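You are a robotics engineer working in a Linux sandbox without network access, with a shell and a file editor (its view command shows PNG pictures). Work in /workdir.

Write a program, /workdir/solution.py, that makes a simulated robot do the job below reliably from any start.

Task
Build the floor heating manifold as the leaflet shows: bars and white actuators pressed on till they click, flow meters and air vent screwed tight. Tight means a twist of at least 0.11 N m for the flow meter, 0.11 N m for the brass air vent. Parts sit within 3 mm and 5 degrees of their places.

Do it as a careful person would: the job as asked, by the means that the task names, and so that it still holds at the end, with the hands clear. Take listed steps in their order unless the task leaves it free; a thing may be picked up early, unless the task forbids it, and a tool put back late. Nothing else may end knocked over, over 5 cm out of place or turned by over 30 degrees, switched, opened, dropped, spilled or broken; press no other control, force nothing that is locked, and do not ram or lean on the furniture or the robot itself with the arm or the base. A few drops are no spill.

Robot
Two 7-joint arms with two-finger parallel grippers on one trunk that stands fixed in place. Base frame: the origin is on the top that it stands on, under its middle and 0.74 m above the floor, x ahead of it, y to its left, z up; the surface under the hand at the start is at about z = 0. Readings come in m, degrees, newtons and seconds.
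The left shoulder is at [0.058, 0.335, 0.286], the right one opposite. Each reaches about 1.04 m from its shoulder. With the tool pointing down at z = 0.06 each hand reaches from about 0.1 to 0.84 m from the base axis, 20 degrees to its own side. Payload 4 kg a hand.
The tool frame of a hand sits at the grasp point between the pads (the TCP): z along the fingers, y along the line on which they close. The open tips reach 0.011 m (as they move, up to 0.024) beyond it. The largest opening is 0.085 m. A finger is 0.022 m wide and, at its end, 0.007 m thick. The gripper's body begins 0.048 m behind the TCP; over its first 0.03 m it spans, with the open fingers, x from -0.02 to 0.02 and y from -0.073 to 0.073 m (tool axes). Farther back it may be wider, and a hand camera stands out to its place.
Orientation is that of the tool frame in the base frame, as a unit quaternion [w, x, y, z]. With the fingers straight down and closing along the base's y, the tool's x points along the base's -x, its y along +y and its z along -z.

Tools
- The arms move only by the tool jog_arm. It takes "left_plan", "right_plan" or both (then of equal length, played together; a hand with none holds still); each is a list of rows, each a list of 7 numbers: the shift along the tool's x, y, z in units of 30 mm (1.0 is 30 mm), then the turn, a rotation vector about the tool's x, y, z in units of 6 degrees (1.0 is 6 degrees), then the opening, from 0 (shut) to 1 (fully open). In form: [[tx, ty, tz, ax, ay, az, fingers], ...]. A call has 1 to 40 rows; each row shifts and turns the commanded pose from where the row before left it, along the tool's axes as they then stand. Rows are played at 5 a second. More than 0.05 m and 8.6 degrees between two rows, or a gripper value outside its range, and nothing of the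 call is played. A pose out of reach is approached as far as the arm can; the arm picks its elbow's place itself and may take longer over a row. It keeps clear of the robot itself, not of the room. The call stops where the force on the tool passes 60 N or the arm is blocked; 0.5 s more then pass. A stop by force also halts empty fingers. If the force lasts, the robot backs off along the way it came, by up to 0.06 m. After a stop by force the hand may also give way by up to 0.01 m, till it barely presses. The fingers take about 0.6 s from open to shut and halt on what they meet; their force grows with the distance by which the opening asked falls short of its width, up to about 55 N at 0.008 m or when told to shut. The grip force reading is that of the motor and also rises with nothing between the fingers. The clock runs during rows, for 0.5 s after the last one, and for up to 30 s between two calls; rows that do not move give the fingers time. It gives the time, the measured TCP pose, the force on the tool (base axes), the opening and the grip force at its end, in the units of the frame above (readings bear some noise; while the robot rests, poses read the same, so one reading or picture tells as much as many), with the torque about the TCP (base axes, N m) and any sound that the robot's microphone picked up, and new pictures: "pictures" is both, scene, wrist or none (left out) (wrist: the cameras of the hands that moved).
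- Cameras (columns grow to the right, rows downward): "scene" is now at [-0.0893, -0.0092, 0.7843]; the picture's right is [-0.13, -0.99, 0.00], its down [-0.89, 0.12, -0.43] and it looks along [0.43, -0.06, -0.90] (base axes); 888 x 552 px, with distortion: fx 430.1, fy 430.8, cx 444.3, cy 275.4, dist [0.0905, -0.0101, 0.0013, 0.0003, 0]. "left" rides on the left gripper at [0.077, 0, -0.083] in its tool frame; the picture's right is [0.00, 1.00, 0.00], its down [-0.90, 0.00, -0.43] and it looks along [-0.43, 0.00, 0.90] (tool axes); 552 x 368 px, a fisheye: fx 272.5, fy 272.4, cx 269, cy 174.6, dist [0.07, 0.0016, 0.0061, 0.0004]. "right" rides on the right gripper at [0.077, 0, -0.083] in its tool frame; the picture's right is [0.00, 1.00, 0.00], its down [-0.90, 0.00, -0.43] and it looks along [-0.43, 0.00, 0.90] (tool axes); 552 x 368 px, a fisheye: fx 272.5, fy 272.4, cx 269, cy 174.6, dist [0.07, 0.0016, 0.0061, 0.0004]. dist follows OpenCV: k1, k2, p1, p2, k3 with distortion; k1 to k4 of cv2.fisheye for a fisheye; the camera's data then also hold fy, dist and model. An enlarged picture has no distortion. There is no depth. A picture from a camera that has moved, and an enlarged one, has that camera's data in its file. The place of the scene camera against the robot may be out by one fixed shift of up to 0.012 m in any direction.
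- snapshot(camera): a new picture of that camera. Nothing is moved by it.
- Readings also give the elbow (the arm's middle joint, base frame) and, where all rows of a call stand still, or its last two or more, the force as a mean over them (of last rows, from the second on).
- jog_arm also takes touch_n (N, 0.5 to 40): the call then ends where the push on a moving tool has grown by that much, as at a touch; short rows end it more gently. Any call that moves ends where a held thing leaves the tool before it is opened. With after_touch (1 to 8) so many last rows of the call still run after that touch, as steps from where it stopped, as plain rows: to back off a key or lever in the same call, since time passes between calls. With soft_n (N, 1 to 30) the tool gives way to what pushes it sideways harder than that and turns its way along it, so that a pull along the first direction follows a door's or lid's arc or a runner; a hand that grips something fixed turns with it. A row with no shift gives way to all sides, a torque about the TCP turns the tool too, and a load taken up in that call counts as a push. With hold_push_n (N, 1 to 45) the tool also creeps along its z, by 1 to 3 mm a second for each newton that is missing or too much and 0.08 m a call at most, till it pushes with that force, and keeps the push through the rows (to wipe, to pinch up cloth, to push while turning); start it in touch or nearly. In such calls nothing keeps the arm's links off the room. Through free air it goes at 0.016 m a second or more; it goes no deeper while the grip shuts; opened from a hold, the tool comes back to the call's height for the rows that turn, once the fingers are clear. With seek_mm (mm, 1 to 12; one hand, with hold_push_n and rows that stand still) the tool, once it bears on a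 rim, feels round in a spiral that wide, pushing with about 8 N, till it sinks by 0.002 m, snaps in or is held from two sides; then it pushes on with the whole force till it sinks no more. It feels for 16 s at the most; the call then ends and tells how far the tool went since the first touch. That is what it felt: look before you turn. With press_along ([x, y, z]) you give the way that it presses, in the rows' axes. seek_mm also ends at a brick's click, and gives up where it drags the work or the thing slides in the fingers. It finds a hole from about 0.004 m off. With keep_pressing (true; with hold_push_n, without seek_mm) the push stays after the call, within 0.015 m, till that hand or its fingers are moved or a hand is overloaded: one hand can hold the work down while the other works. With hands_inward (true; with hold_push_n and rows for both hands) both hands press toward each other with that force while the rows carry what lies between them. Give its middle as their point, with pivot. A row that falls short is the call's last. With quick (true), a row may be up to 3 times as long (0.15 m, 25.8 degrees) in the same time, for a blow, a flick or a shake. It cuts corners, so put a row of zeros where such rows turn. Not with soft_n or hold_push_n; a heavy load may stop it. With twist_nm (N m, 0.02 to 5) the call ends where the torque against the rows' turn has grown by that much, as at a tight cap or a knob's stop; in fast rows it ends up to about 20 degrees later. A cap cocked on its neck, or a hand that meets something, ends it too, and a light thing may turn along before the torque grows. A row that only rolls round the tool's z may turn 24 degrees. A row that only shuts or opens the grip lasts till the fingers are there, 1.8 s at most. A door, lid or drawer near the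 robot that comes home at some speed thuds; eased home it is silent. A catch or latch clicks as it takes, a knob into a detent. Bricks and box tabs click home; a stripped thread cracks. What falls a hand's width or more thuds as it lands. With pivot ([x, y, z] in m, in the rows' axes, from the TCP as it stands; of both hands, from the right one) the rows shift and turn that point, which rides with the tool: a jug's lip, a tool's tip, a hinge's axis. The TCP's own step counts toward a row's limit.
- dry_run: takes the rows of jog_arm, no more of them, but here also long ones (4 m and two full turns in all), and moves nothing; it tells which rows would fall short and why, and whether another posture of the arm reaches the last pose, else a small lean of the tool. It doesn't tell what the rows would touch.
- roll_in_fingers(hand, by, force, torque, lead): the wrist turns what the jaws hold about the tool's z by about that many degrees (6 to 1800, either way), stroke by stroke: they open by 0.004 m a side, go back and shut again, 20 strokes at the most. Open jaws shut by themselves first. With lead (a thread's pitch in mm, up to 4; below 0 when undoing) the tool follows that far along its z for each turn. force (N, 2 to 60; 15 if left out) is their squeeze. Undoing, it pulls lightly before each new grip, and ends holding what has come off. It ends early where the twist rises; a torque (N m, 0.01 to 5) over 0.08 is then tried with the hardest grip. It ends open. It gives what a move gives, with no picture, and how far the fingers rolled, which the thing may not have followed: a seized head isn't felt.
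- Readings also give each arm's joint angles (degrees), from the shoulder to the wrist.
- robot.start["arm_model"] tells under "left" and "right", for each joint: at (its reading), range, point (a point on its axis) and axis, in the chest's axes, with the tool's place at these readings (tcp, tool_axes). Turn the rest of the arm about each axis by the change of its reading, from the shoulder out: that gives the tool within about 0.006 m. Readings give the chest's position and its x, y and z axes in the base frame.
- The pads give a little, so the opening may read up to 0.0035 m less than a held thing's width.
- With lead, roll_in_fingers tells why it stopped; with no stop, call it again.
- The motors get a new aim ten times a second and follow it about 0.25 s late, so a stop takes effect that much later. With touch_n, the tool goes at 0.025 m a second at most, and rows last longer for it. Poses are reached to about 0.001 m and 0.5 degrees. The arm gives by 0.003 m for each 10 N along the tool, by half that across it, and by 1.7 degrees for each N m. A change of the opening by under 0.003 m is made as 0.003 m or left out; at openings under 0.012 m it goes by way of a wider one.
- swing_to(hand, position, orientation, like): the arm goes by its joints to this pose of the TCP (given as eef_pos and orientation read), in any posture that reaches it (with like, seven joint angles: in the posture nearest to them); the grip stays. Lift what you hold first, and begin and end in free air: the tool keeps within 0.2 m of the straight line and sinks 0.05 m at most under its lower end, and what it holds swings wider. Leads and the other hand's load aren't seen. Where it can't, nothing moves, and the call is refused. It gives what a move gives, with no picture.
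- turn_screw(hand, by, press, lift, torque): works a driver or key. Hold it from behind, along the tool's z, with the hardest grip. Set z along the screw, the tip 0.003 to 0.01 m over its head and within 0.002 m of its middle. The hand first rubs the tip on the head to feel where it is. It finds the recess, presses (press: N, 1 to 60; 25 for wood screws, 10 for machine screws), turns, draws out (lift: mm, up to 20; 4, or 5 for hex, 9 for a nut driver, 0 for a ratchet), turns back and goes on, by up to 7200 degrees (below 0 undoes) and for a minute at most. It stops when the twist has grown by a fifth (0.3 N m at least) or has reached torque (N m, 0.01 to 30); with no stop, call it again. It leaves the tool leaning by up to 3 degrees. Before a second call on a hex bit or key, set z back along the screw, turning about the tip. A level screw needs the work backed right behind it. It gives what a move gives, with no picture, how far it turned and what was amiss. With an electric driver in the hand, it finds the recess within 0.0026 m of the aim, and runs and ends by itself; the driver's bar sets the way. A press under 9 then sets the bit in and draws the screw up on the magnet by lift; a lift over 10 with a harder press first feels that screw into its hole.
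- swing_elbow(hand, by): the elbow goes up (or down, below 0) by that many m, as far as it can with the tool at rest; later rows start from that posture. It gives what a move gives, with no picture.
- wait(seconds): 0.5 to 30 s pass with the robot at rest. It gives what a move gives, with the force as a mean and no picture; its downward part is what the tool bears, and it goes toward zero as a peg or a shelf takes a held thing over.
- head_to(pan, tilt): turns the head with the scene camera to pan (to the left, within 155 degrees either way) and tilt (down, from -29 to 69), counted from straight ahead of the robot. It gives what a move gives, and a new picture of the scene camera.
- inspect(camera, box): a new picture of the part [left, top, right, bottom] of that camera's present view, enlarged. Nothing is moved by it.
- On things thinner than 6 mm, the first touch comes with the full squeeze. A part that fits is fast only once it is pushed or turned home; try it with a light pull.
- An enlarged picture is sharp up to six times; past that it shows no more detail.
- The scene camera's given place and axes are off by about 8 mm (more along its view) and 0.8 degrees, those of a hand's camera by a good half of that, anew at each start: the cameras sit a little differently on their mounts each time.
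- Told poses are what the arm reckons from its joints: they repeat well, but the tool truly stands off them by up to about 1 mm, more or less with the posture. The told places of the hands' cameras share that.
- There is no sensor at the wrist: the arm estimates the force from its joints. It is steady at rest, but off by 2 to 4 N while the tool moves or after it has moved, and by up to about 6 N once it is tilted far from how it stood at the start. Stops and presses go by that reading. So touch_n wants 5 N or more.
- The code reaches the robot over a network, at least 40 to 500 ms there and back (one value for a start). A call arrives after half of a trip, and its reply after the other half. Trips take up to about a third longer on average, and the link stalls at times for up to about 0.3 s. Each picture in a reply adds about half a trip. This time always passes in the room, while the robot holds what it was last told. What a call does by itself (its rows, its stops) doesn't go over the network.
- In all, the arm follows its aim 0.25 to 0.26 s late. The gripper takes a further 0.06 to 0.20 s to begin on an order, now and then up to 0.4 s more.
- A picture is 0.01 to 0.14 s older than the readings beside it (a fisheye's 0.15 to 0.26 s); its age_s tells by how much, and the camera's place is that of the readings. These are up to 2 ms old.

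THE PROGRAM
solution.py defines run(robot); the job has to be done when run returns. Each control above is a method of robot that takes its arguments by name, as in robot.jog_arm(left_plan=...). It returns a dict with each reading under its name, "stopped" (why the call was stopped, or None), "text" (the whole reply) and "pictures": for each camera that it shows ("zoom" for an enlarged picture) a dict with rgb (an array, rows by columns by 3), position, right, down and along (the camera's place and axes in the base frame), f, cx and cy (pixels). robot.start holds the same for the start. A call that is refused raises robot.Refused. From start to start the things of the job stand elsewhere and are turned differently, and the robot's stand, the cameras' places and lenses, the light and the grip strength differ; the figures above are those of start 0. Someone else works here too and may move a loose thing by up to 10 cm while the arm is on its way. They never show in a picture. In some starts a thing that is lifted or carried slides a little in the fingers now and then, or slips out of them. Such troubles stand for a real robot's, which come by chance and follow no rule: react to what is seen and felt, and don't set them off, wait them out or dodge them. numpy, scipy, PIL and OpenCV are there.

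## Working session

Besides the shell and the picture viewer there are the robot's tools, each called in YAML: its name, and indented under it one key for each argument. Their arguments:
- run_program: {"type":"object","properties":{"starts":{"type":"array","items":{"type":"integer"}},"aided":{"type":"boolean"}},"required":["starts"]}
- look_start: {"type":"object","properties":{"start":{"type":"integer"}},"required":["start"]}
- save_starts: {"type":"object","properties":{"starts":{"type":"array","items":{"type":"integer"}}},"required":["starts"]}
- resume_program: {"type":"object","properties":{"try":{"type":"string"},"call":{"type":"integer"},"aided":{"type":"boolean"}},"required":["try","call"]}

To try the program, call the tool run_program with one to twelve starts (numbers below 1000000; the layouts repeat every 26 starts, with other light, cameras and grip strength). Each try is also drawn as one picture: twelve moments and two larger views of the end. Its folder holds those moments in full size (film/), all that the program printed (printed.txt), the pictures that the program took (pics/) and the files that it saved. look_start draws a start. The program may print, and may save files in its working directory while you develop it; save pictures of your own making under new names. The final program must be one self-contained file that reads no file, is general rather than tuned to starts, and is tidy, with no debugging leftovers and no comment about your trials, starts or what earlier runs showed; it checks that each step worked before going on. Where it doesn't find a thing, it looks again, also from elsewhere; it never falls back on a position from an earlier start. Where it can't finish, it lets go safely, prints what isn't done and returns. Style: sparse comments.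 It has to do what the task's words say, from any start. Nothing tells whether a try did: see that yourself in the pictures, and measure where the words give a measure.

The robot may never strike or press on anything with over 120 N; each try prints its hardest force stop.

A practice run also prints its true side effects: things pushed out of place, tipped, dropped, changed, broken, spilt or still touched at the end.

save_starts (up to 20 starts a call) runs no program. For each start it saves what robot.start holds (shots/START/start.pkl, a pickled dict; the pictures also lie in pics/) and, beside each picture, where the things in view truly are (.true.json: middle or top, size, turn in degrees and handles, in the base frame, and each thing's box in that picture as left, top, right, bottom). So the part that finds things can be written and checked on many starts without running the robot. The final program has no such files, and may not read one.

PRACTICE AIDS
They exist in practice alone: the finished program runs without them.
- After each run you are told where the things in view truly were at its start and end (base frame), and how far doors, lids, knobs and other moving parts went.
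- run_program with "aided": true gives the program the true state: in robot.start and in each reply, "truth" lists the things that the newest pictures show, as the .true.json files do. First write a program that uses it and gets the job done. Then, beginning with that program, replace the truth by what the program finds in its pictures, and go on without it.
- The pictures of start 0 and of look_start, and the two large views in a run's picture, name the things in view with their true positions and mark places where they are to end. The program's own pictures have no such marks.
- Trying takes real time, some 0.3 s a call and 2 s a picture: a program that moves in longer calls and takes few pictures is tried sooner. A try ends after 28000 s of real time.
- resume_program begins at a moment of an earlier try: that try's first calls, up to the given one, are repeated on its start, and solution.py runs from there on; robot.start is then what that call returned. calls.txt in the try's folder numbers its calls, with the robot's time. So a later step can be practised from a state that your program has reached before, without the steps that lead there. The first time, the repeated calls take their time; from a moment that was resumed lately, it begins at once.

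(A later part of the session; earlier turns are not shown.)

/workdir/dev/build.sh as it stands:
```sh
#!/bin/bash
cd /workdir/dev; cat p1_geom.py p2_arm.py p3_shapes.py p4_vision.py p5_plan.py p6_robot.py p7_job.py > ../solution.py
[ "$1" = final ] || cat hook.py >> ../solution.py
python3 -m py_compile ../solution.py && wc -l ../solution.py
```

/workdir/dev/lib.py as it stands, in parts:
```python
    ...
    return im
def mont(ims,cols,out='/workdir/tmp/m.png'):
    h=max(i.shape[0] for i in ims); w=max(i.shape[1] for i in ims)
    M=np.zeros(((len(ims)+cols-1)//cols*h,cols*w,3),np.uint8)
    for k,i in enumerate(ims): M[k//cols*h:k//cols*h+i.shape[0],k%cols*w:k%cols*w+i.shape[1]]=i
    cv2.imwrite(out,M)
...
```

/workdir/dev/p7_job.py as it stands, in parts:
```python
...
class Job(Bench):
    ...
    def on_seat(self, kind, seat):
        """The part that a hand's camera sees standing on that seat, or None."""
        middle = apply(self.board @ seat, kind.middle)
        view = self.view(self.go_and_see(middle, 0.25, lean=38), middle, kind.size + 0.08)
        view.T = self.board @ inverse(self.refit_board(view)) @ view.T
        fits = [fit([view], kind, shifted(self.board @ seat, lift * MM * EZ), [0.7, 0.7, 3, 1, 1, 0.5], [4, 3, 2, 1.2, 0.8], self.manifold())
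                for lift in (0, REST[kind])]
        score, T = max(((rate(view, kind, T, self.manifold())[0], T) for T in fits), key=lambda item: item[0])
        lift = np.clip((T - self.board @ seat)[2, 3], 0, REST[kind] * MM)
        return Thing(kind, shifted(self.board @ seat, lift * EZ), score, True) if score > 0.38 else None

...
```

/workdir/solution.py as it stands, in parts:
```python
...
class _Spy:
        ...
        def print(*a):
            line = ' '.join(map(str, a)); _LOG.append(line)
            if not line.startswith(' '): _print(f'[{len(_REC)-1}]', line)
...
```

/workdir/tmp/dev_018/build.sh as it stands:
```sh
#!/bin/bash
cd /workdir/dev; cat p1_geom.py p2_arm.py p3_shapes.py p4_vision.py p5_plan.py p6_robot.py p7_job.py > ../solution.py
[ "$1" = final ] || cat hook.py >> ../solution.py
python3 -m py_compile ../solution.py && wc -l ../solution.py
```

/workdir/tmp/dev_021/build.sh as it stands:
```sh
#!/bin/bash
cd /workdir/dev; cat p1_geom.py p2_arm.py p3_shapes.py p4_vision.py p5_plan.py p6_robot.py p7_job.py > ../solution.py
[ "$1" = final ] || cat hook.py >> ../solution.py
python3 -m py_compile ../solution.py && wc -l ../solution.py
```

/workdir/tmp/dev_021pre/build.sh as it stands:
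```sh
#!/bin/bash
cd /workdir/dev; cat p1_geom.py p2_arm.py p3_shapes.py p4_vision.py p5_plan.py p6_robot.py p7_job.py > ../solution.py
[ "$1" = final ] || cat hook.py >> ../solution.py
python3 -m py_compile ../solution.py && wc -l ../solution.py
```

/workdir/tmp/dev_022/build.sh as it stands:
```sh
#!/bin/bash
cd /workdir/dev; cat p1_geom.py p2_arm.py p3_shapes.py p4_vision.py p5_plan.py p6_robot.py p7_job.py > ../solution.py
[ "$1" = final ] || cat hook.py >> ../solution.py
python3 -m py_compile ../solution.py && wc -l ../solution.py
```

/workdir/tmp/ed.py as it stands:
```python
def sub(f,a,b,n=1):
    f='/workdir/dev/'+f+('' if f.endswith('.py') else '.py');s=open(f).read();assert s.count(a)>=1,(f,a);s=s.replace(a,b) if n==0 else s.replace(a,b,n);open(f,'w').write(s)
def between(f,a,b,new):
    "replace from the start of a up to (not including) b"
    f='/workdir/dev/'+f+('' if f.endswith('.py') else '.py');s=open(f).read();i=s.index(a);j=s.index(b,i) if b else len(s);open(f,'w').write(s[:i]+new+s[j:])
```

```bash
cd /workdir; python3 - <<'EOF'
import sys; sys.path.insert(0,'/workdir/tmp')
from ed import *
sub('p7_job',"if score > 0.38 else None","if score > 0.45 else None")
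EOF
cat dev/p1_geom.py dev/p2_arm.py dev/p3_shapes.py
```

```text
import contextlib
import copy
import functools
import itertools

import cv2
import numpy as np
from scipy.spatial.transform import Rotation

MM = 0.001
EX, EY, EZ = np.eye(3)
RANDOM = np.random.default_rng(1)


def unit(v):
    v = np.asarray(v, float)
    return v / np.maximum(np.linalg.norm(v, axis=-1, keepdims=True), 1e-12)


def rotation(vector):
    return cv2.Rodrigues(np.asarray(vector, float))[0]


def turn(axis, degrees):
    return rotation(unit(axis) * np.radians(degrees))


def pose(p=(0, 0, 0), R=None):
    T = np.eye(4)
    T[:3, 3] = p
    if R is not None:
        T[:3, :3] = R
    return T


def turned(axis, degrees):
    return pose(R=turn(axis, degrees))


def inverse(T):
    return pose(-T[:3, :3].T @ T[:3, 3], T[:3, :3].T)


def apply(T, X):
    return np.asarray(X, float) @ T[:3, :3].T + T[:3, 3]


def twist(v):
    return pose(v[:3], rotation(v[3:6]))


def rotvec(R):
    return Rotation.from_matrix(R[:3, :3]).as_rotvec()


def angle(a, b):
    return float(np.degrees(np.arccos(np.clip(unit(a) @ unit(b), -1, 1))))


def frame(z, y):
    z = unit(z)
    x = unit(np.cross(y, z))
    return np.column_stack([x, np.cross(z, x), z])


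def gap(A, B):
    return np.linalg.norm(A[:3, 3] - B[:3, 3]), np.degrees(np.linalg.norm(rotvec(A[:3, :3].T @ B[:3, :3])))


# ---------------------------------------------------------------- kinematics

def about(axis, radians):
    K = np.cross(np.eye(3), axis)
    s, c = np.sin(radians)[:, None, None], np.cos(radians)[:, None, None]
    return np.eye(3) + s * K + (1 - c) * (K @ K)


def zyz(R, branch):
    b = branch * np.arccos(np.clip(R[:, 2, 2], -1, 1))
    a = np.arctan2(branch * R[:, 1, 2], branch * R[:, 0, 2])
    rest = (about(EZ, a) @ about(EY, b)).transpose(0, 2, 1) @ R
    return np.column_stack([a, b, np.arctan2(rest[:, 1, 0], rest[:, 0, 0])])


class Arm:
    """Forward and inverse kinematics of one arm; joint angles in degrees, any number of postures at once."""

    def __init__(self, model, chest):
        self.lo, self.hi = np.array(model['range'], float).T
        self.points, self.axes = apply(chest, model['point']), unit(model['axis']) @ chest[:3, :3].T
        axes = np.array(model['tool_axes'], float)
        self.tool = chest @ pose(model['tcp'], frame(axes[2], axes[1]))
        points, axes, tool = self.chain(-np.array([model['at']], float))
        self.points, self.axes, self.tool = points[0], axes[0], tool[0]
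        self.signs = np.sign(self.axes[:, 1] + self.axes[:, 2])
        self.shoulder = np.array([*self.points[0, :2], self.points[1, 2]])
        heights = [*self.points[[1, 3, 5], 2], self.tool[2, 3]]
        self.upper, self.fore, self.hand = np.diff(heights)

    def chain(self, Q):
        Q = np.radians(Q)
        R, t = np.tile(np.eye(3), (len(Q), 1, 1)), np.zeros((len(Q), 3))
        points, axes = [], []
        for i in range(7):
            points.append(R @ self.points[i] + t)
            axes.append(R @ self.axes[i])
            R = R @ about(self.axes[i], Q[:, i])
            t = points[-1] - R @ self.points[i]
        T = np.tile(np.eye(4), (len(Q), 1, 1))
        T[:, :3, :3], T[:, :3, 3] = R, t
        return np.stack(points, 1), np.stack(axes, 1), T @ self.tool

    def fk(self, q):
        return self.chain(np.array([q], float))[2][0]

    def track(self, Q, goals, rounds=5):
        """Least joint motion from Q to the goal poses, and whether each got there."""
        goals = np.broadcast_to(goals, (len(Q), 4, 4))
        for _ in range(rounds + 1):
            points, axes, T = self.chain(Q)
            spin = Rotation.from_matrix(goals[:, :3, :3] @ T[:, :3, :3].transpose(0, 2, 1)).as_rotvec()
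            error = np.hstack([goals[:, :3, 3] - T[:, :3, 3], 0.3 * spin])
            J = np.concatenate([np.cross(axes, T[:, None, :3, 3] - points), 0.3 * axes], 2)
            step = J @ np.linalg.solve(J.transpose(0, 2, 1) @ J + 1e-5 * np.eye(6), error[..., None])
            Q = Q + np.clip(np.degrees(step[..., 0]), -15, 15)
        return Q, np.linalg.norm(error, axis=1) < 3e-4

    def room(self, Q, spare=0):
        return (np.minimum(Q - self.lo, self.hi - Q) - spare).min(-1)

    def postures(self, goals, swivels=(0, 12, -12, 25, -25, 42, -42, 60, -60)):
        """Postures that reach the goal poses: the index of the goal, the joint angles and a measure of strain."""
        goals = np.array(goals).reshape(-1, 4, 4)
        index, swivel, shoulder, wrist = (a.ravel() for a in np.meshgrid(
            np.arange(len(goals)), np.radians(swivels), (1, -1), (1, -1), indexing='ij'))
        reach = goals[index, :3, 3] - self.hand * goals[index, :3, 2] - self.shoulder
        d, u = np.linalg.norm(reach, axis=1), unit(reach)
        side = unit(np.cross(EZ, u))
        up = np.cos(swivel)[:, None] * np.cross(u, side) + np.sin(swivel)[:, None] * side
        lift = np.arccos(np.clip((self.upper ** 2 + d * d - self.fore ** 2) / (2 * self.upper * d), -1, 1))
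        bend = np.arccos(np.clip((d * d - self.upper ** 2 - self.fore ** 2) / (2 * self.upper * self.fore), -1, 1))
        z, y = np.cos(lift)[:, None] * u + np.sin(lift)[:, None] * up, np.cross(up, u)
        upper = np.stack([np.cross(y, z), y, z], 2)
        hand = (upper @ about(EY, bend)).transpose(0, 2, 1) @ goals[index, :3, :3] @ self.tool[:3, :3].T
        Q = np.degrees(np.column_stack([zyz(upper, shoulder), bend, zyz(hand, wrist)])) * self.signs
        keep = (bend > 0.2) & (self.room(Q) > -4) & (np.abs(Q[:, [0, 2]]) < 150).all(1)
        if not keep.any():
            return index[keep], Q[keep], swivel[keep]
        index, swivel = index[keep], swivel[keep]
        Q, reached = self.track(Q[keep], goals[index])
        strain = (np.degrees(swivel) / 45) ** 2 + (Q[:, 2] / 90) ** 2 + (Q[:, 4] / 130) ** 2 + 0.5 * (Q[:, 5] < 0)
        strain += (np.maximum(0, 1 - np.minimum(Q - self.lo, self.hi - Q) / 20) ** 2).sum(1)
        strain += np.maximum(0, 1 - np.abs(Q[:, 5]) / 20) + 5 * np.maximum(0, 1 - np.abs(Q[:, 3]) / 45) ** 2
        keep = reached & (self.room(Q) > 2.5)
        return index[keep], Q[keep], strain[keep]

    def joints(self, Q):
        """The foot, shoulder, elbow, wrist and flange of each posture, and the tool's pose."""
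        points, _, T = self.chain(Q)
        foot = np.broadcast_to(self.shoulder * [1, 1, 0], (len(Q), 3))
        return np.stack([foot, points[:, 1], points[:, 3], points[:, 5], T[:, :3, 3] - 0.19 * T[:, :3, 2]], 1), T


# ---------------------------------------------------------------- shapes (sizes in mm)

RED, BLUE, BRASS, WOOD, WHITE, DARK, NONE, STEEL, GREY, GLASS, HOLE, ROBOT = range(12)
SHADE = 16  # added to a colour for a face that differs from its neighbour by its light alone
AXES = {'x': frame(EX, EY), 'y': frame(EY, EZ), 'z': np.eye(3)}


class Box:
    def __init__(self, colour, x, y, z, within=np.eye(4)):
        lo, hi = np.sort(np.array([x, y, z], float) * MM).T
        self.colour, self.T, self.half = colour, within @ pose((lo + hi) / 2), (hi - lo) / 2
        self.size = np.linalg.norm(self.half)

    def hit(self, o, d):
        d = np.where(np.abs(d) < 1e-12, 1e-12, d)
        a, b = (-self.half - o) / d, (self.half - o) / d
        near, far = np.minimum(a, b).max(1), np.maximum(a, b).min(1)
        return np.where((near < far) & (near > 0), near, np.inf)

    def distance(self, X):
        out = np.abs(X) - self.half
        return np.linalg.norm(np.maximum(out, 0), axis=1) + np.minimum(out.max(1), 0)

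    def skin(self, step):
        grid = np.meshgrid(*(np.linspace(-1, 1, int(np.ceil(2 * h / step)) + 1) for h in self.half))
        P = np.stack(grid, -1).reshape(-1, 3)
        return P[np.abs(P).max(1) == 1] * self.half

    def edges(self, eye, step):
        points, tangents = [], []
        for k in range(3):
            n = int(round(2 * self.half[k] / step + 0.2))
            for a, b in itertools.product((-1, 1), repeat=2):
                P = np.empty((n, 3))
                P[:, k], P[:, k - 1], P[:, k - 2] = (2 * np.arange(n) + 1) / max(n, 1) - 1, a, b
                points.append(P * self.half)
                tangents.append(np.tile(np.eye(3)[k], (n, 1)))
        return np.vstack(points), np.vstack(tangents)


class Round:
    """A cylinder, or a cone if it is given two radii."""

    def __init__(self, colour, radius, span, at=(0, 0, 0), axis='z', within=np.eye(4)):
        self.colour = colour
        self.T = within @ pose(np.array(at) * MM, AXES[axis]) @ pose(EZ * np.mean(span) * MM)
        self.ends = np.broadcast_to(radius, 2) * MM
        self.radius, self.half = self.ends.mean(), (span[1] - span[0]) * MM / 2
        self.slope = (self.ends[1] - self.radius) / self.half
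        self.size = np.hypot(self.ends.max(), self.half)

    def hit(self, o, d):
        k = self.slope
        r = self.radius + k * o[2]
        a = d[:, 0] ** 2 + d[:, 1] ** 2 - (k * d[:, 2]) ** 2
        b = o[0] * d[:, 0] + o[1] * d[:, 1] - k * r * d[:, 2]
        disc = b * b - a * (o[0] ** 2 + o[1] ** 2 - r * r)
        t = (-b - np.sqrt(np.maximum(disc, 0))) / np.where(np.abs(a) < 1e-12, 1e-12, a)
        best = np.where((disc > 0) & (t > 0) & (np.abs(o[2] + t * d[:, 2]) <= self.half), t, np.inf)
        for z, r in zip((-self.half, self.half), self.ends):
            t = (z - o[2]) / np.where(np.abs(d[:, 2]) < 1e-12, 1e-12, d[:, 2])
            inside = (o[0] + t * d[:, 0]) ** 2 + (o[1] + t * d[:, 1]) ** 2 < r * r
            best = np.where(inside & (t > 0), np.minimum(t, best), best)
        return best

    def distance(self, X):
        side, end = np.hypot(X[:, 0], X[:, 1]) - self.ends.max(), np.abs(X[:, 2]) - self.half
        return np.hypot(np.maximum(side, 0), np.maximum(end, 0)) + np.minimum(np.maximum(side, end), 0)

    def ring(self, z, step):
        r = self.radius + self.slope * z
        a = np.linspace(0, 2 * np.pi, max(8, int(2 * np.pi * r / step)), endpoint=False)
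        return np.column_stack([r * np.cos(a), r * np.sin(a), np.full(len(a), z)])

    def skin(self, step):
        return np.vstack([self.ring(z, step) for z in np.linspace(-self.half, self.half, int(2 * self.half / step) + 2)])

    def edges(self, eye, step):
        points = [self.ring(z, step) for z in (-self.half, self.half)]
        tangents = [unit(np.cross(EZ, P)) for P in points]
        c = (self.radius + self.slope * eye[2]) / max(np.hypot(eye[0], eye[1]), 1e-9)
        n = max(1, int(round(2 * self.half / step)))
        z = ((2 * np.arange(n)[:, None] + 1) / n - 1) * self.half
        for a in np.arctan2(eye[1], eye[0]) + np.array([-1, 1]) * np.arccos(np.clip(c, -1, 1)):
            out = np.array([np.cos(a), np.sin(a), 0])
            points.append(self.radius * out + z * (self.slope * out + EZ))
            tangents.append(np.tile(unit(self.slope * out + EZ), (n, 1)))
        return np.vstack(points), np.vstack(tangents)


def disc(colour, radius, z):
    return Round(colour, radius, (z - 0.025, z + 0.025))


def skin(solids, step):
    return np.vstack([apply(solid.T, solid.skin(step)) for solid in solids])


def moved(solids, T):
    copies = [copy.copy(solid) for solid in solids]
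    for solid in copies:
        solid.T = T @ solid.T
    return copies


def cast(bodies, eye, rays):
    """Distance and colour of what each ray meets first; bodies are pairs of solids and a pose."""
    depth, colour = np.full(len(rays), np.inf), np.full(len(rays), NONE)
    for solids, T in bodies:
        for solid in solids:
            S = T @ solid.T
            to = S[:3, 3] - eye
            near = np.flatnonzero(to @ to - np.maximum(rays @ to, 0) ** 2 < solid.size ** 2)
            if len(near):
                t = solid.hit(-to @ S[:3, :3], rays[near] @ S[:3, :3])
                first = t < depth[near]
                depth[near[first]], colour[near[first]] = t[first], solid.colour
    return depth, colour


def outline(solids, T, eye, step, others=()):
    """Visible points where the colour changes: their places, the directions across, and the colours on both sides."""
    points, tangents = [], []
    for solid in solids:
        S = T @ solid.T
        P, D = solid.edges(apply(inverse(S), eye), step)
        points.append(apply(S, P))
        tangents.append(D @ S[:3, :3].T)
    P = np.vstack(points)
    across = unit(np.cross(P - eye, np.vstack(tangents)))
    rays = unit(P + np.array([0, 0.25, -0.25])[:, None, None] * MM * across - eye).reshape(-1, 3)
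    depth, colour = (a.reshape(3, -1) for a in cast([(solids, T)], eye, rays))
    reach = np.linalg.norm(P - eye, axis=1)
    keep = (depth[0] > reach - 1.2 * MM) & (colour[1] != colour[2]) & (P[:, 2] > 1.5 * MM)
    if others:
        rays = unit(P + np.array([1.5, -1.5])[:, None, None] * MM * across - eye).reshape(-1, 3)
        keep &= cast(others, eye, rays)[0].reshape(2, -1).min(0) > reach
    return P[keep], across[keep], colour[1:, keep]


class Kind:
    """A sort of thing: its solids, the ways it can rest on a flat top, and where its telling colours sit."""

    def __init__(self, name, solids, rests, spots, area, step, widths=(0, 0), spins=False):
        self.name, self.solids, self.area, self.spins = name, solids, area, spins
        self.step, self.width, self.top_width = np.array([step, *widths]) * MM
        self.skin = skin(solids, max(self.step, 6 * MM))
        self.middle = (self.skin.min(0) + self.skin.max(0)) / 2
        self.size = np.linalg.norm(self.skin - self.middle, axis=1).max()
        self.spots = [(colour, np.array(at) * MM) for colour, at in spots]
        self.rests = [pose(-EZ * apply(T, skin(solids, 4 * MM))[:, 2].min()) @ T for T in rests]


def board_solids():
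    solids = [Box(WOOD, (-95, 95), (-150, 150), (0, 12))]
    for y in (-79, 79):
        solids.append(Box(STEEL, (-88, 88), (y - 7, y + 7), (12, 15)))
    for x, colour in ((47, RED), (-47, BLUE)):
        for y in (-50, 0, 50):
            solids += [Round(BRASS, 14, (12, 30), (x, y, 0)), Round(HOLE, 11.25, (30, 30.05), (x, y, 0))]
        for y in ((-86.3, -71.7), (71.7, 86.3)):
            solids += [Box(colour, (x - 20.3, x + 20.3), y, (15, 33)), Box(colour, (x - 20.3, x - 16), y, (33, 54)),
                       Box(colour, (x + 16, x + 20.3), y, (33, 54))]
    return solids


def bar_kind(name, colour, tops):
    span = (-89, 119)
    solids = [Box(STEEL, span, (-15, 15), (-12, 12)), Box(STEEL, span, (-12, 12), (-15, 15)), *tops,
              *(Round(STEEL, 3, span, (0, y, z), 'x') for y in (-12, 12) for z in (-12, 12)),
              *(Round(BRASS, 10.5, (-29, -15), (x, 0, 0)) for x in (-50, 0, 50)),
              Round(BRASS, 12, (-129, -89), axis='x'), Round(colour, 5.3, (-20, 20), (-109, 0, 26), 'y')]
    rests = [turned(EX, 80), turned(EX, -80), np.eye(4)]
    return Kind(name, solids, rests, [(colour, (-109, 0, 26))], 350, 5, (30, 30))


def small_kind(name, solids, tilts, spot, area, widths):
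    return Kind(name, solids, [turned(EY, tilt) for tilt in tilts], [spot], area, 2.5, widths, spins=True)


LEAN = turned(EY, 28)
BOARD = Kind('board', board_solids(), [np.eye(4)], [(BLUE, (-47, y, 38)) for y in (-79, 79)], 800, 6)
LEAFLET = Kind('leaflet', [Box(WHITE, (0, 2), (-210, 210), (3, 300), LEAN), Box(WOOD, (-0.2, 0), (-195, -56), (22, 112), LEAN)],
               [np.eye(4)], [(WOOD, apply(LEAN, [0, -125, 67]))], 7000, 10)
RED_BAR = bar_kind('red bar', RED, [Round(BRASS, 7.6 if x < 100 else 8, (15, 22.4), (x, 0, 0)) for x in (-50, 0, 50, 102)])
BLUE_BAR = bar_kind('blue bar', BLUE, [Round(GREY, 12, (15, 23), (x, 0, 0)) for x in (-50, 0, 50)])
METER = small_kind('flow meter', [disc(HOLE, 8.2, 0.35), Round(BRASS, 11.85, (0.4, 10)), Round(RED, 12.25, (10, 23.7)),
                                  Round(GLASS, 7.95, (23.7, 56.5)), Round(GLASS, (7.95, 6.5), (56.5, 57.9))],
                   (97.5, 0), (RED, (0, 0, 17)), 350, (25, 16))
VENT = small_kind('air vent', [disc(BRASS, 8.2, 0.3), disc(BRASS + SHADE, 11.35, 0.37), Round(BRASS, 11.35, (0.4, 10.1)),
                               Round(BRASS + SHADE, (11.35, 14.4), (10.1, 14)), Round(BRASS, 14.4, (14, 40.9)),
                               Round(BRASS + SHADE, 15.25, (40.9, 45.8)), disc(BRASS, 15.25, 45.82), Round(DARK, 4.85, (45.8, 54.7))],
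                  (88, 0), (BRASS, (0, 0, 25)), 1100, (28.8, 30.8))
ACTUATOR = small_kind('actuator', [disc(DARK, 12.3, 0.3), disc(DARK + SHADE, 18, 0.37), Round(DARK, 18, (0.4, 12.6)),
                                   Round(GREY, (18, 20), (12.6, 14.6)), Round(WHITE, 20, (14.6, 44.1)),
                                   Round(WHITE + SHADE, (20, 16.1), (44.1, 48.1)), Round(BLUE, 10, (48.1, 52)), disc(BLUE + SHADE, 10, 52.02)],
                      (90, 0, 146), (WHITE, (0, 0, 30)), 1200, (40, 40))
PARTS = (RED_BAR, BLUE_BAR, METER, VENT, ACTUATOR)


def tips(width):
    """How far the finger tips reach beyond the TCP at this opening."""
    return np.sqrt(0.05715 ** 2 - (width / 2 - 0.0049) ** 2) - 0.03205


@functools.lru_cache(None)
def hand_solids(width_mm):
    w, tip = width_mm / 2, tips(width_mm * MM) / MM
    solids = [Box(ROBOT, (-20, 20), (-30, 30), (-70, -48)), Box(ROBOT, (-21, 21), (-70, 70), (-98, -70)),
              Round(ROBOT, 38, (-190, -98)), Box(ROBOT, (62, 101), (-15, 15), (-116, -79)),
              Box(ROBOT, (35, 83), (-47, 47), (-163, -137)), Box(ROBOT, (-56, -30), (-22, 22), (-121, -79))]
    for s in (-1, 1):
        solids += [Box(ROBOT, (-11, 11), (s * w, s * (w + 7)), (tip - 38, tip)),
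                   Box(ROBOT, (-8, 8), (s * (w + 7), s * (w + 14)), (tip - 40, tip - 5)),
                   Box(ROBOT, (-19, 19), (s * w, s * (w + 14)), (-52, tip - 39)),
                   Box(ROBOT, (-14, 14), (s * (w + 14), s * (w + 36)), (tip - 60, tip - 41)),
                   Box(ROBOT, (-14, 14), (s * min(w + 25, 50), s * max(w + 36, 68)), (-72, tip - 58))]
    return solids


def limb(a, b, radius):
    return Round(ROBOT, radius, (-0.7 * radius, np.linalg.norm(b - a) / MM + 0.7 * radius), within=pose(a, frame(b - a, [0.3, 1, 0.1])))


def mast_solids(pan):
    spin = turned(EZ, pan)
    return [Round(ROBOT, 48, (0, 90)), Box(ROBOT, (-100, 80), (-32, 32), (85, 115), spin),
            limb(*apply(spin, [[0, 0, 0.11], [-0.11, 0, 0.55]]), 26)]
```

```bash
cd /workdir; cat dev/p4_vision.py
```

```text
# ---------------------------------------------------------------- pictures

def ramp(x, zero, one):
    return np.clip((x - zero) / (one - zero), 0, 1)


def sample(image, uv):
    flat = uv.reshape(len(uv), -1, 2).astype(np.float32)
    values = cv2.remap(image, flat, None, cv2.INTER_LINEAR, borderMode=cv2.BORDER_REPLICATE)
    return values.reshape(*uv.shape[:-1], *image.shape[2:])


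class View:
    """One picture with its lens and its pose, and how much each pixel looks like each telling colour."""

    def __init__(self, picture, correction=np.eye(4), robot=()):
        self.told = pose(picture['position'], frame(picture['along'], picture['down']))
        self.T = self.told @ correction
        self.f = np.array([picture['f'], picture.get('fy', picture['f'])])
        self.centre = np.array([picture['cx'], picture['cy']])
        self.model, self.dist, self.robot = picture.get('model'), picture.get('dist'), list(robot)
        rgb = cv2.GaussianBlur(np.asarray(picture['rgb'], np.float32), (0, 0), 0.7)
        self.shape = rgb.shape[:2]
        few = rgb[::4, ::4].reshape(-1, 3)
        plain = few[(few.min(1) > 0.7 * few.max(1)) & (few.max(1) > 50)]
        self.rgb = rgb / (np.median(plain, 0) if len(plain) else np.full(3, 128, np.float32))
        self.log = np.log(self.rgb + 0.25)
        hue, saturation, value = cv2.split(cv2.cvtColor(self.rgb, cv2.COLOR_RGB2HSV))
        saturation *= value / (value + 0.04)
        grey = ramp(saturation, 0.25, 0.15)
        light = self.rgb.mean(2)
        small = cv2.resize(np.where((grey > 0.5) & (light > 0.5), light, 1), None, fx=1 / 8, fy=1 / 8, interpolation=cv2.INTER_AREA)
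        window = 2 * int(min(self.f[0] / 60, 60)) + 1
        around = cv2.medianBlur(np.clip(small * 100, 0, 255).astype(np.uint8), window)
        light = light / cv2.resize(around.astype(np.float32) / 100, self.shape[::-1])

        def tint(middle, spread, least):
            return ramp(np.abs((hue - middle + 180) % 360 - 180), spread + 8, spread) * ramp(saturation, least - 0.15, least)

        yellow = tint(42, 14, 0.38)
        self.colours = np.stack([tint(358, 10, 0.5), tint(218, 18, 0.45), yellow, yellow, grey * ramp(light, 1.06, 1.22),
                                 ramp(saturation, 0.45, 0.3) * ramp(light, 0.85, 0.6), 0 * grey])
        self.golden = hue / 4.5 + saturation / 0.17

    @property
    def eye(self):
        return self.T[:3, 3]

    def bend(self, x):
        r2 = (x * x).sum(-1, keepdims=True)
        if self.model == 'fisheye':
            r = np.sqrt(r2) + 1e-12
            t = np.arctan(r)
            return x / r * t * np.polyval([*self.dist[::-1], 1], t * t)
        if self.model:
            k1, k2, p1, p2, k3 = self.dist
            a, b, r2 = x[..., :1], x[..., 1:], np.minimum(r2, 3)
            skew = np.concatenate([2 * p1 * a * b + p2 * (r2 + 2 * a * a), p1 * (r2 + 2 * b * b) + 2 * p2 * a * b], -1)
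            return x * np.polyval([k3, k2, k1, 1], r2) + skew
        return x

    def project(self, X, T=None):
        c = apply(inverse(self.T if T is None else T), X)
        return self.bend(c[..., :2] / np.maximum(c[..., 2:], 1e-3)) * self.f + self.centre

    def rays(self, uv):
        seen = (np.asarray(uv, float) - self.centre) / self.f
        x = seen.copy()
        for _ in range(25 if self.model else 0):
            x += seen - self.bend(x)
        return unit(np.concatenate([x, np.ones_like(x[..., :1])], -1) @ self.T[:3, :3].T)

    def at_height(self, uv, z):
        rays = self.rays(uv)
        return self.eye + rays * (z - self.eye[2]) / np.minimum(rays[..., 2:], -1e-3)

    def shows(self, uv, margin=2):
        return (uv > margin).all(-1) & (uv < np.array(self.shape[::-1]) - margin - 1).all(-1)

    def pixel(self, point):
        """The width of a pixel at that point, in m."""
        return np.linalg.norm(point - self.eye) / self.f[0]

    def normals(self, P, across):
        uv = self.project(P)
        along = unit(self.project(P + 1e-4 * np.cross(across, unit(P - self.eye))) - uv)
        normal = along[:, ::-1] * [1, -1]
        return uv, normal * np.sign(((self.project(P + 1e-4 * across) - uv) * normal).sum(1, keepdims=True))

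    def cover(self, bodies, grow):
        mask = np.zeros(self.shape, np.uint8)
        for solids, T in bodies:
            for solid in solids:
                S = T @ solid.T
                P = solid.skin(max(solid.size / 4, 5 * MM))
                P = apply(S, P + grow * np.sign(P))
                P = P[unit(P - self.eye) @ self.T[:3, 2] > 0.3]
                if len(P) > 2:
                    cv2.fillConvexPoly(mask, cv2.convexHull(np.round(self.project(P)).astype(np.int32)), 1)
        return mask > 0

    def tell_brass_from(self, wood):
        """Over these bodies, only what is more golden than their wood counts as brass."""
        mask = self.cover(wood, 3 * MM) & (self.colours[WOOD] > 0)
        if mask.any():
            self.colours[BRASS][mask] *= ramp(self.golden[mask] - np.percentile(self.golden[mask], 30), 0.7, 1.3)

    def contrast(self, uv, normal, sides, depth):
        """For each outline point: how well the colours on its two sides match, and its telling colours."""
        first, second = np.minimum(sides % SHADE, NONE)
        like = np.where(first == WOOD, BRASS, first) == np.where(second == WOOD, BRASS, second)
        H, W = self.shape
        step = (normal * depth).reshape(len(uv), *[1] * (uv.ndim - 2), 2)
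        a, b = (np.clip(np.round(uv + s * step), 0, [W - 1, H - 1]).astype(int) for s in (1, -1))
        a, b = (p[..., 1] * W + p[..., 0] for p in (a, b))
        maps = self.colours.reshape(len(self.colours), -1)
        first, second = (c.reshape(len(uv), *[1] * (uv.ndim - 2)) for c in (first, second))
        match = np.stack([maps[first, a] - maps[first, b], maps[second, b] - maps[second, a]])
        return match, np.where(like, NONE, np.stack([first.ravel(), second.ravel()]))

    def slope(self, uv, normal, width):
        step = (normal * width).reshape(len(uv), *[1] * (uv.ndim - 2), 2)
        return np.linalg.norm(sample(self.log, uv + step) - sample(self.log, uv - step), axis=-1)


def judge(view, P, across, sides, shifts, depth):
    """How well the picture bears out an outline at each of the shifts (pixels), from 0 to 1."""
    uv, normal = view.normals(P, across)
    seen = view.shows(uv + shifts.mean(0)) & (sides[0] % SHADE != sides[1] % SHADE)
    if seen.sum() < 12:
        return np.zeros(len(shifts))
    uv, normal = uv[seen, None] + shifts, normal[seen]
    depth = max(1.0, depth / view.pixel(P.mean(0)))
    match, colours = view.contrast(uv, normal, sides[:, seen], depth)
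    edge = view.slope(uv, normal, depth) - 0.5 * view.slope(uv, normal[:, ::-1] * [1, -1], depth)
    score, weight = 6 * ramp(edge, 0.03, 0.2).mean(0), 6
    for colour in range(NONE):
        mine = colours == colour
        if mine.any():
            share = min(np.sqrt(mine.sum()), 5) * (0.5 if colour == DARK else 1)
            score, weight = score + share * match[mine].mean(0), weight + share
    return score / weight * min(1, seen.mean() + 0.3)


def search(views, kind, poses, offsets, depth, others=(), colour=None, best=3):
    """The best few of the poses, each tried at all the offsets."""
    found = []
    for T in poses:
        middle, scores = apply(T, kind.middle), np.zeros(len(offsets))
        for view in views:
            marks = outline(kind.solids, T, view.eye, kind.step * 1.5, others)
            if len(marks[0]) > 12 and (colour is None or (marks[2] % SHADE == colour).any()):
                scores += judge(view, *marks, view.project(middle + offsets) - view.project(middle), depth)
        found.append((scores.max(), pose(offsets[scores.argmax()]) @ T))
    found.sort(key=lambda item: -item[0])
    picks = []
    for score, T in found:
        if len(picks) < best and all(apart(kind, T, other) > 0.3 * kind.size for _, other in picks):
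            picks.append((score, T))
    return picks


def apart(kind, A, B):
    """How far the thing's points lie apart at two poses; a round part may spin about its axis."""
    P = np.array([[0, 0, 0], 2 * kind.middle * EZ]) if kind.spins else kind.skin[::9]
    return np.linalg.norm(apply(A, P) - apply(B, P), axis=1).max()


def find_edges(view, kind, T, reach, others):
    P, across, sides = outline(kind.solids, T, view.eye, kind.step * 0.6, [*view.robot, *others])
    uv, normal = view.normals(P, across)
    seen = view.shows(uv, 4)
    if not seen.any():
        return P[seen], uv[seen], normal[seen]
    P, uv, normal, sides = P[seen], uv[seen], normal[seen], sides[:, seen]
    pixel = view.pixel(P.mean(0))
    reach, width = max(reach / pixel, 1.5), max(0.7, reach / pixel / 12)
    offsets = np.linspace(-reach, reach, 2 * int(2 * reach / width) + 1)
    line = uv[:, None] + offsets[:, None] * normal[:, None]
    along = 2 * width * normal[:, None, ::-1] * [1, -1]
    slope = sum(view.slope(line + k * along, normal, width) for k in (-1, 0, 1)) / 3
    match, _ = view.contrast(line, normal, sides, max(1.5, MM / pixel))
    peak = (slope[:, 1:-1] >= slope[:, :-2]) & (slope[:, 1:-1] > slope[:, 2:]) & (slope[:, 1:-1] > 0.025)
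    merit = np.sqrt(slope) * np.exp(1.2 * match.sum(0) - (offsets / reach) ** 2)
    rows, k = np.arange(len(P)), (merit[:, 1:-1] * peak).argmax(1) + 1
    a, b, c = (slope[rows, k + i] for i in (-1, 0, 1))
    offset = offsets[k] + (offsets[1] - offsets[0]) * (c - a) / np.maximum(2 * (2 * b - a - c), 1e-9)
    good = peak.any(1)
    return P[good], (uv + offset[:, None] * normal)[good], normal[good]


def fit(views, kind, T, freedom, reaches, others=(), axes=np.eye(3), lens=np.zeros(6)):
    """Moves the thing till its outline lies on the edges in the views. freedom and lens give the likely size (mm, degrees)
    of the corrections to its pose and to the camera's. The views' poses are corrected in place."""
    spread = np.concatenate([freedom, lens]) * np.tile(np.repeat([MM, np.radians(1)], 3), 2)
    free = np.flatnonzero(spread)
    centre, cameras, x = pose(apply(T, kind.middle), axes), [view.T for view in views], np.zeros(12)

    def placed(x):
        return centre @ twist(x[:6]) @ inverse(centre) @ T

    for reach in reaches:
        rows, weights, limits = [], [], []
        for view, camera in zip(views, cameras):
            P, uv, normal = find_edges(view, kind, placed(x), reach * MM, others)
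            if len(P) < 6:
                continue
            own, pixel = apply(inverse(placed(x)), P), view.pixel(P.mean(0))
            trials = [x, *(x + 0.01 * spread * np.eye(12)[free])]
            misses = np.array([((view.project(apply(placed(y), own), camera @ twist(y[6:])) - uv) * normal).sum(1) for y in trials])
            noise = max(0.25 * MM / pixel, 0.4)
            rows.append(np.vstack([misses[0], (misses[1:] - misses[0]) / 0.01]).T / noise)
            weights.append(np.full(len(P), min(1, 40 / len(P))))
            limits.append(np.full(len(P), max(1, reach * MM / pixel / noise / 4)))
        if not rows:
            break
        rows, weights, limits = np.vstack(rows), np.concatenate(weights), np.concatenate(limits)
        miss, J, step = rows[:, 0], rows[:, 1:], np.zeros(len(free))
        for _ in range(6):
            w = weights / (limits ** 2 + (miss + J @ step) ** 2)
            step = -np.linalg.solve(J.T @ (w[:, None] * J) + np.eye(len(free)), J.T @ (w * miss) + x[free] / spread[free])
        x[free] += step * spread[free]
        for view, camera in zip(views, cameras):
            view.T = camera @ twist(x[6:])
    return placed(x)


def rate(view, kind, T, others=()):
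    """How well the view bears out the thing at this pose, and the share of its outline that can be seen."""
    marks = outline(kind.solids, T, view.eye, kind.step * 0.6, [*view.robot, *others])
    whole = len(outline(kind.solids, T, view.eye, kind.step * 0.6)[0])
    if len(marks[0]) < 12:
        return 0.0, 0.0
    return judge(view, *marks, np.zeros((1, 2)), 1.6 * MM)[0], view.shows(view.project(marks[0])).sum() / whole


def blobs(view, mask, height, area):
    """Patches of the mask that have about that area (mm squared) and lie over the table, the likeliest first."""
    mask = cv2.morphologyEx(mask.astype(np.uint8), cv2.MORPH_CLOSE, np.ones((3, 3)))
    _, _, stats, middles = cv2.connectedComponentsWithStats(mask)
    points = view.at_height(middles, height)
    size = stats[:, 4] * (np.linalg.norm(points - view.eye, axis=1) / view.f[0] / MM) ** 2 / area
    keep = (size > 0.2) & (size < 3) & (np.abs(points[:, 0] - 0.3) < 0.42) & (np.abs(points[:, 1]) < 0.85)
    keep[0] = False
    return middles[keep][np.argsort(np.abs(np.log(size[keep])))]


def grid(reach, step, a=EX, b=EY):
    k = np.arange(-reach, reach + step / 2, step) * MM
    return (k[:, None, None] * a + k[None, :, None] * b).reshape(-1, 3)


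def recognise(view, kind, colour, spot, uv, level=0.0):
    """The best resting pose of that kind with its telling spot at that pixel, and its score."""
    slack = max(2.5 * MM, kind.size / 25)
    poses = []
    for rest in kind.rests:
        upright = kind.spins and rest[2, 2] > 0.9
        for yaw in [0] if upright else np.linspace(0, 360, int(2.2 * kind.size / slack) + 1, endpoint=False):
            T = pose(EZ * level) @ turned(EZ, yaw) @ rest
            at = apply(T, spot)
            poses.append(pose(view.at_height(uv, at[2]) - at) @ T)
    best = 0.0, None
    for score, T in search([view], kind, poses, grid(3 * slack / MM, slack / MM), slack, colour=colour):
        if score > 0.15:
            T = fit([view], kind, T, [10, 10, 0, 0, 0, 10], slack / MM * np.array([2.5, 2, 1.2, 0.7]))
            best = max(best, (rate(view, kind, T)[0], T), key=lambda item: item[0])
    return best


def attitudes(kind):
    if kind.spins:
        return [turned(EZ, yaw) @ turned(EY, tilt) for tilt in range(7, 180, 15)
                for yaw in np.linspace(0, 360, int(24 * np.sin(np.radians(tilt))) + 1, endpoint=False)]
    return [turned(EZ, yaw) @ turned(EY, pitch) @ turned(EX, roll)
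            for yaw in range(0, 360, 6) for pitch in (-15, 0, 15) for roll in range(-160, 161, 40)]


def recognise_askew(views, kind, uv, others):
    """The best pose of that kind, at any tilt and height, with its telling spot at that pixel of the first view, and its score."""
    first, slack, (colour, spot) = views[0], max(2.5 * MM, kind.size / 25), kind.spots[0]
    poses = [pose(first.at_height(uv, 0.045)) @ R @ pose(-spot) for R in attitudes(kind)]
    best = 0.0, None
    for _, T in search([first], kind, poses, grid(4 * slack / MM, slack / MM), slack, colour=colour, best=5):
        middle = apply(T, kind.middle)
        ray = unit(middle - first.eye)
        pivot = pose(middle, frame(ray, np.cross(ray, T[:3, 2 * kind.spins])))
        pitched = [pivot @ turned(EY, pitch) @ inverse(pivot) @ T for pitch in range(-30, 31, 5)]
        for _, start in search(views[1:], kind, pitched, np.arange(-60, 41, 2)[:, None] * MM * ray, slack, others, best=2):
            found = fit(views, kind, start, np.full(6, 10), slack / MM * np.array([3, 2.5, 2, 1.5, 1, 0.7, 0.4]), others)
            scores, shares = np.transpose([rate(view, kind, found, others) for view in views])
            best = max(best, (scores @ shares / max(shares.sum(), 1.5), found), key=lambda item: item[0])
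    return best


def left_edge(view):
    """The y of the table's left edge, the nearest long line that runs straight ahead; None if there is none."""
    x, y = np.meshgrid(np.arange(-0.05, 0.68, 0.005), np.arange(0.33, 0.85, 0.002))
    hidden = view.cover(view.robot, 8 * MM)
    steps = []
    for slant in np.radians([-1.5, -0.75, 0, 0.75, 1.5]):
        uv = view.project(np.stack([x, y + slant * (x - 0.3), 0 * x], -1))
        seen = view.shows(uv) & (sample(hidden.astype(np.float32), uv) == 0)
        colour, seen = sample(view.log, uv), seen[6:] & seen[:-6]
        change = colour[6:] - colour[:-6]
        change = np.concatenate([change[..., 1:2], 3 * (change[..., :1] - change[..., 2:])], -1)
        steps.append([np.linalg.norm(np.median(row[ok], 0)) if ok.sum() > 40 else 0 for row, ok in zip(change, seen)])
    steps = np.max(steps, 0)
    if steps.max() < 0.04:
        return None
    first = np.argmax(steps > max(0.04, 0.4 * steps.max()))
    return y[3 + first + steps[first:first + 8].argmax(), 0]
```

```bash
cd /workdir; ls runs | sed 's/.*start//' | sort -n | uniq | tr '\n' ' '; echo; ls shots | sort -n | tr '\n' ' '; echo
python3 - <<'EOF'
import sys; sys.path.insert(0,'/workdir/tmp')
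from ed import *
sub('p1_geom','import contextlib\n','''"""Builds the floor heating manifold: two bars, three flow meters, the air vent and three actuators.

Each part is found by fitting a model of it to the pictures, taken from its top (passed from hand to hand if it lies on
its side), measured in the fingers, and pressed on till it clicks or screwed on till it holds the torque.
"""
import contextlib
''')
EOF
dev/build.sh final; python3 -m pyflakes solution.py 2>&1 | head; python3 - <<'EOF'
import re
s=open('/workdir/solution.py').read()
names=set(re.findall(r'^\s*(?:def|class) (\w+)',s,re.M))|set(re.findall(r'self\.(\w+)',s))|set(re.findall(r'\b([A-Z][A-Z_]+)\b',s))
print([n for n in names if len(re.findall(r'\b'+n+r'\b',s))<2])
print(max(map(len,s.split('\n'))), re.findall(r'.*(?:open\(|truth|trial|pickle).*',s))
EOF
rm -rf tmp/dev_024; cp -r dev tmp/dev_024; df -h /workdir | tail -1
```

```text
0 1 2 3 4 5 6 7 8 9 10 11 12 13 14 15 16 17 18 19 20 21 22 23 24 25 
0 1 2 3 4 5 6 7 8 9 10 11 12 13 14 15 16 17 18 19 20 21 22 23 24 25 
1966 ../solution.py
python3.13: No module named pyflakes
['INTER_AREA', 'MORPH_CLOSE', 'BORDER_REPLICATE', 'INTER_LINEAR', 'TCP', 'run']
149 ['            trials = [x, *(x + 0.01 * spread * np.eye(12)[free])]', '            misses = np.array([((view.project(apply(placed(y), own), camera @ twist(y[6:])) - uv) * normal).sum(1) for y in trials])']
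/dev/vda        252G  2.1G   80G   3% /
```

```bash
cd /workdir; sed -i 's/trials = \[x, \*(x + 0.01/nudged = [x, *(x + 0.01/; s/for y in trials\])/for y in nudged])/' dev/p4_vision.py; dev/build.sh final; rm -rf tmp/dev_024; cp -r dev tmp/dev_024
md5sum solution.py
```

```text
1966 ../solution.py
1c69dcece108e4d195afc3382d523762  solution.py
```

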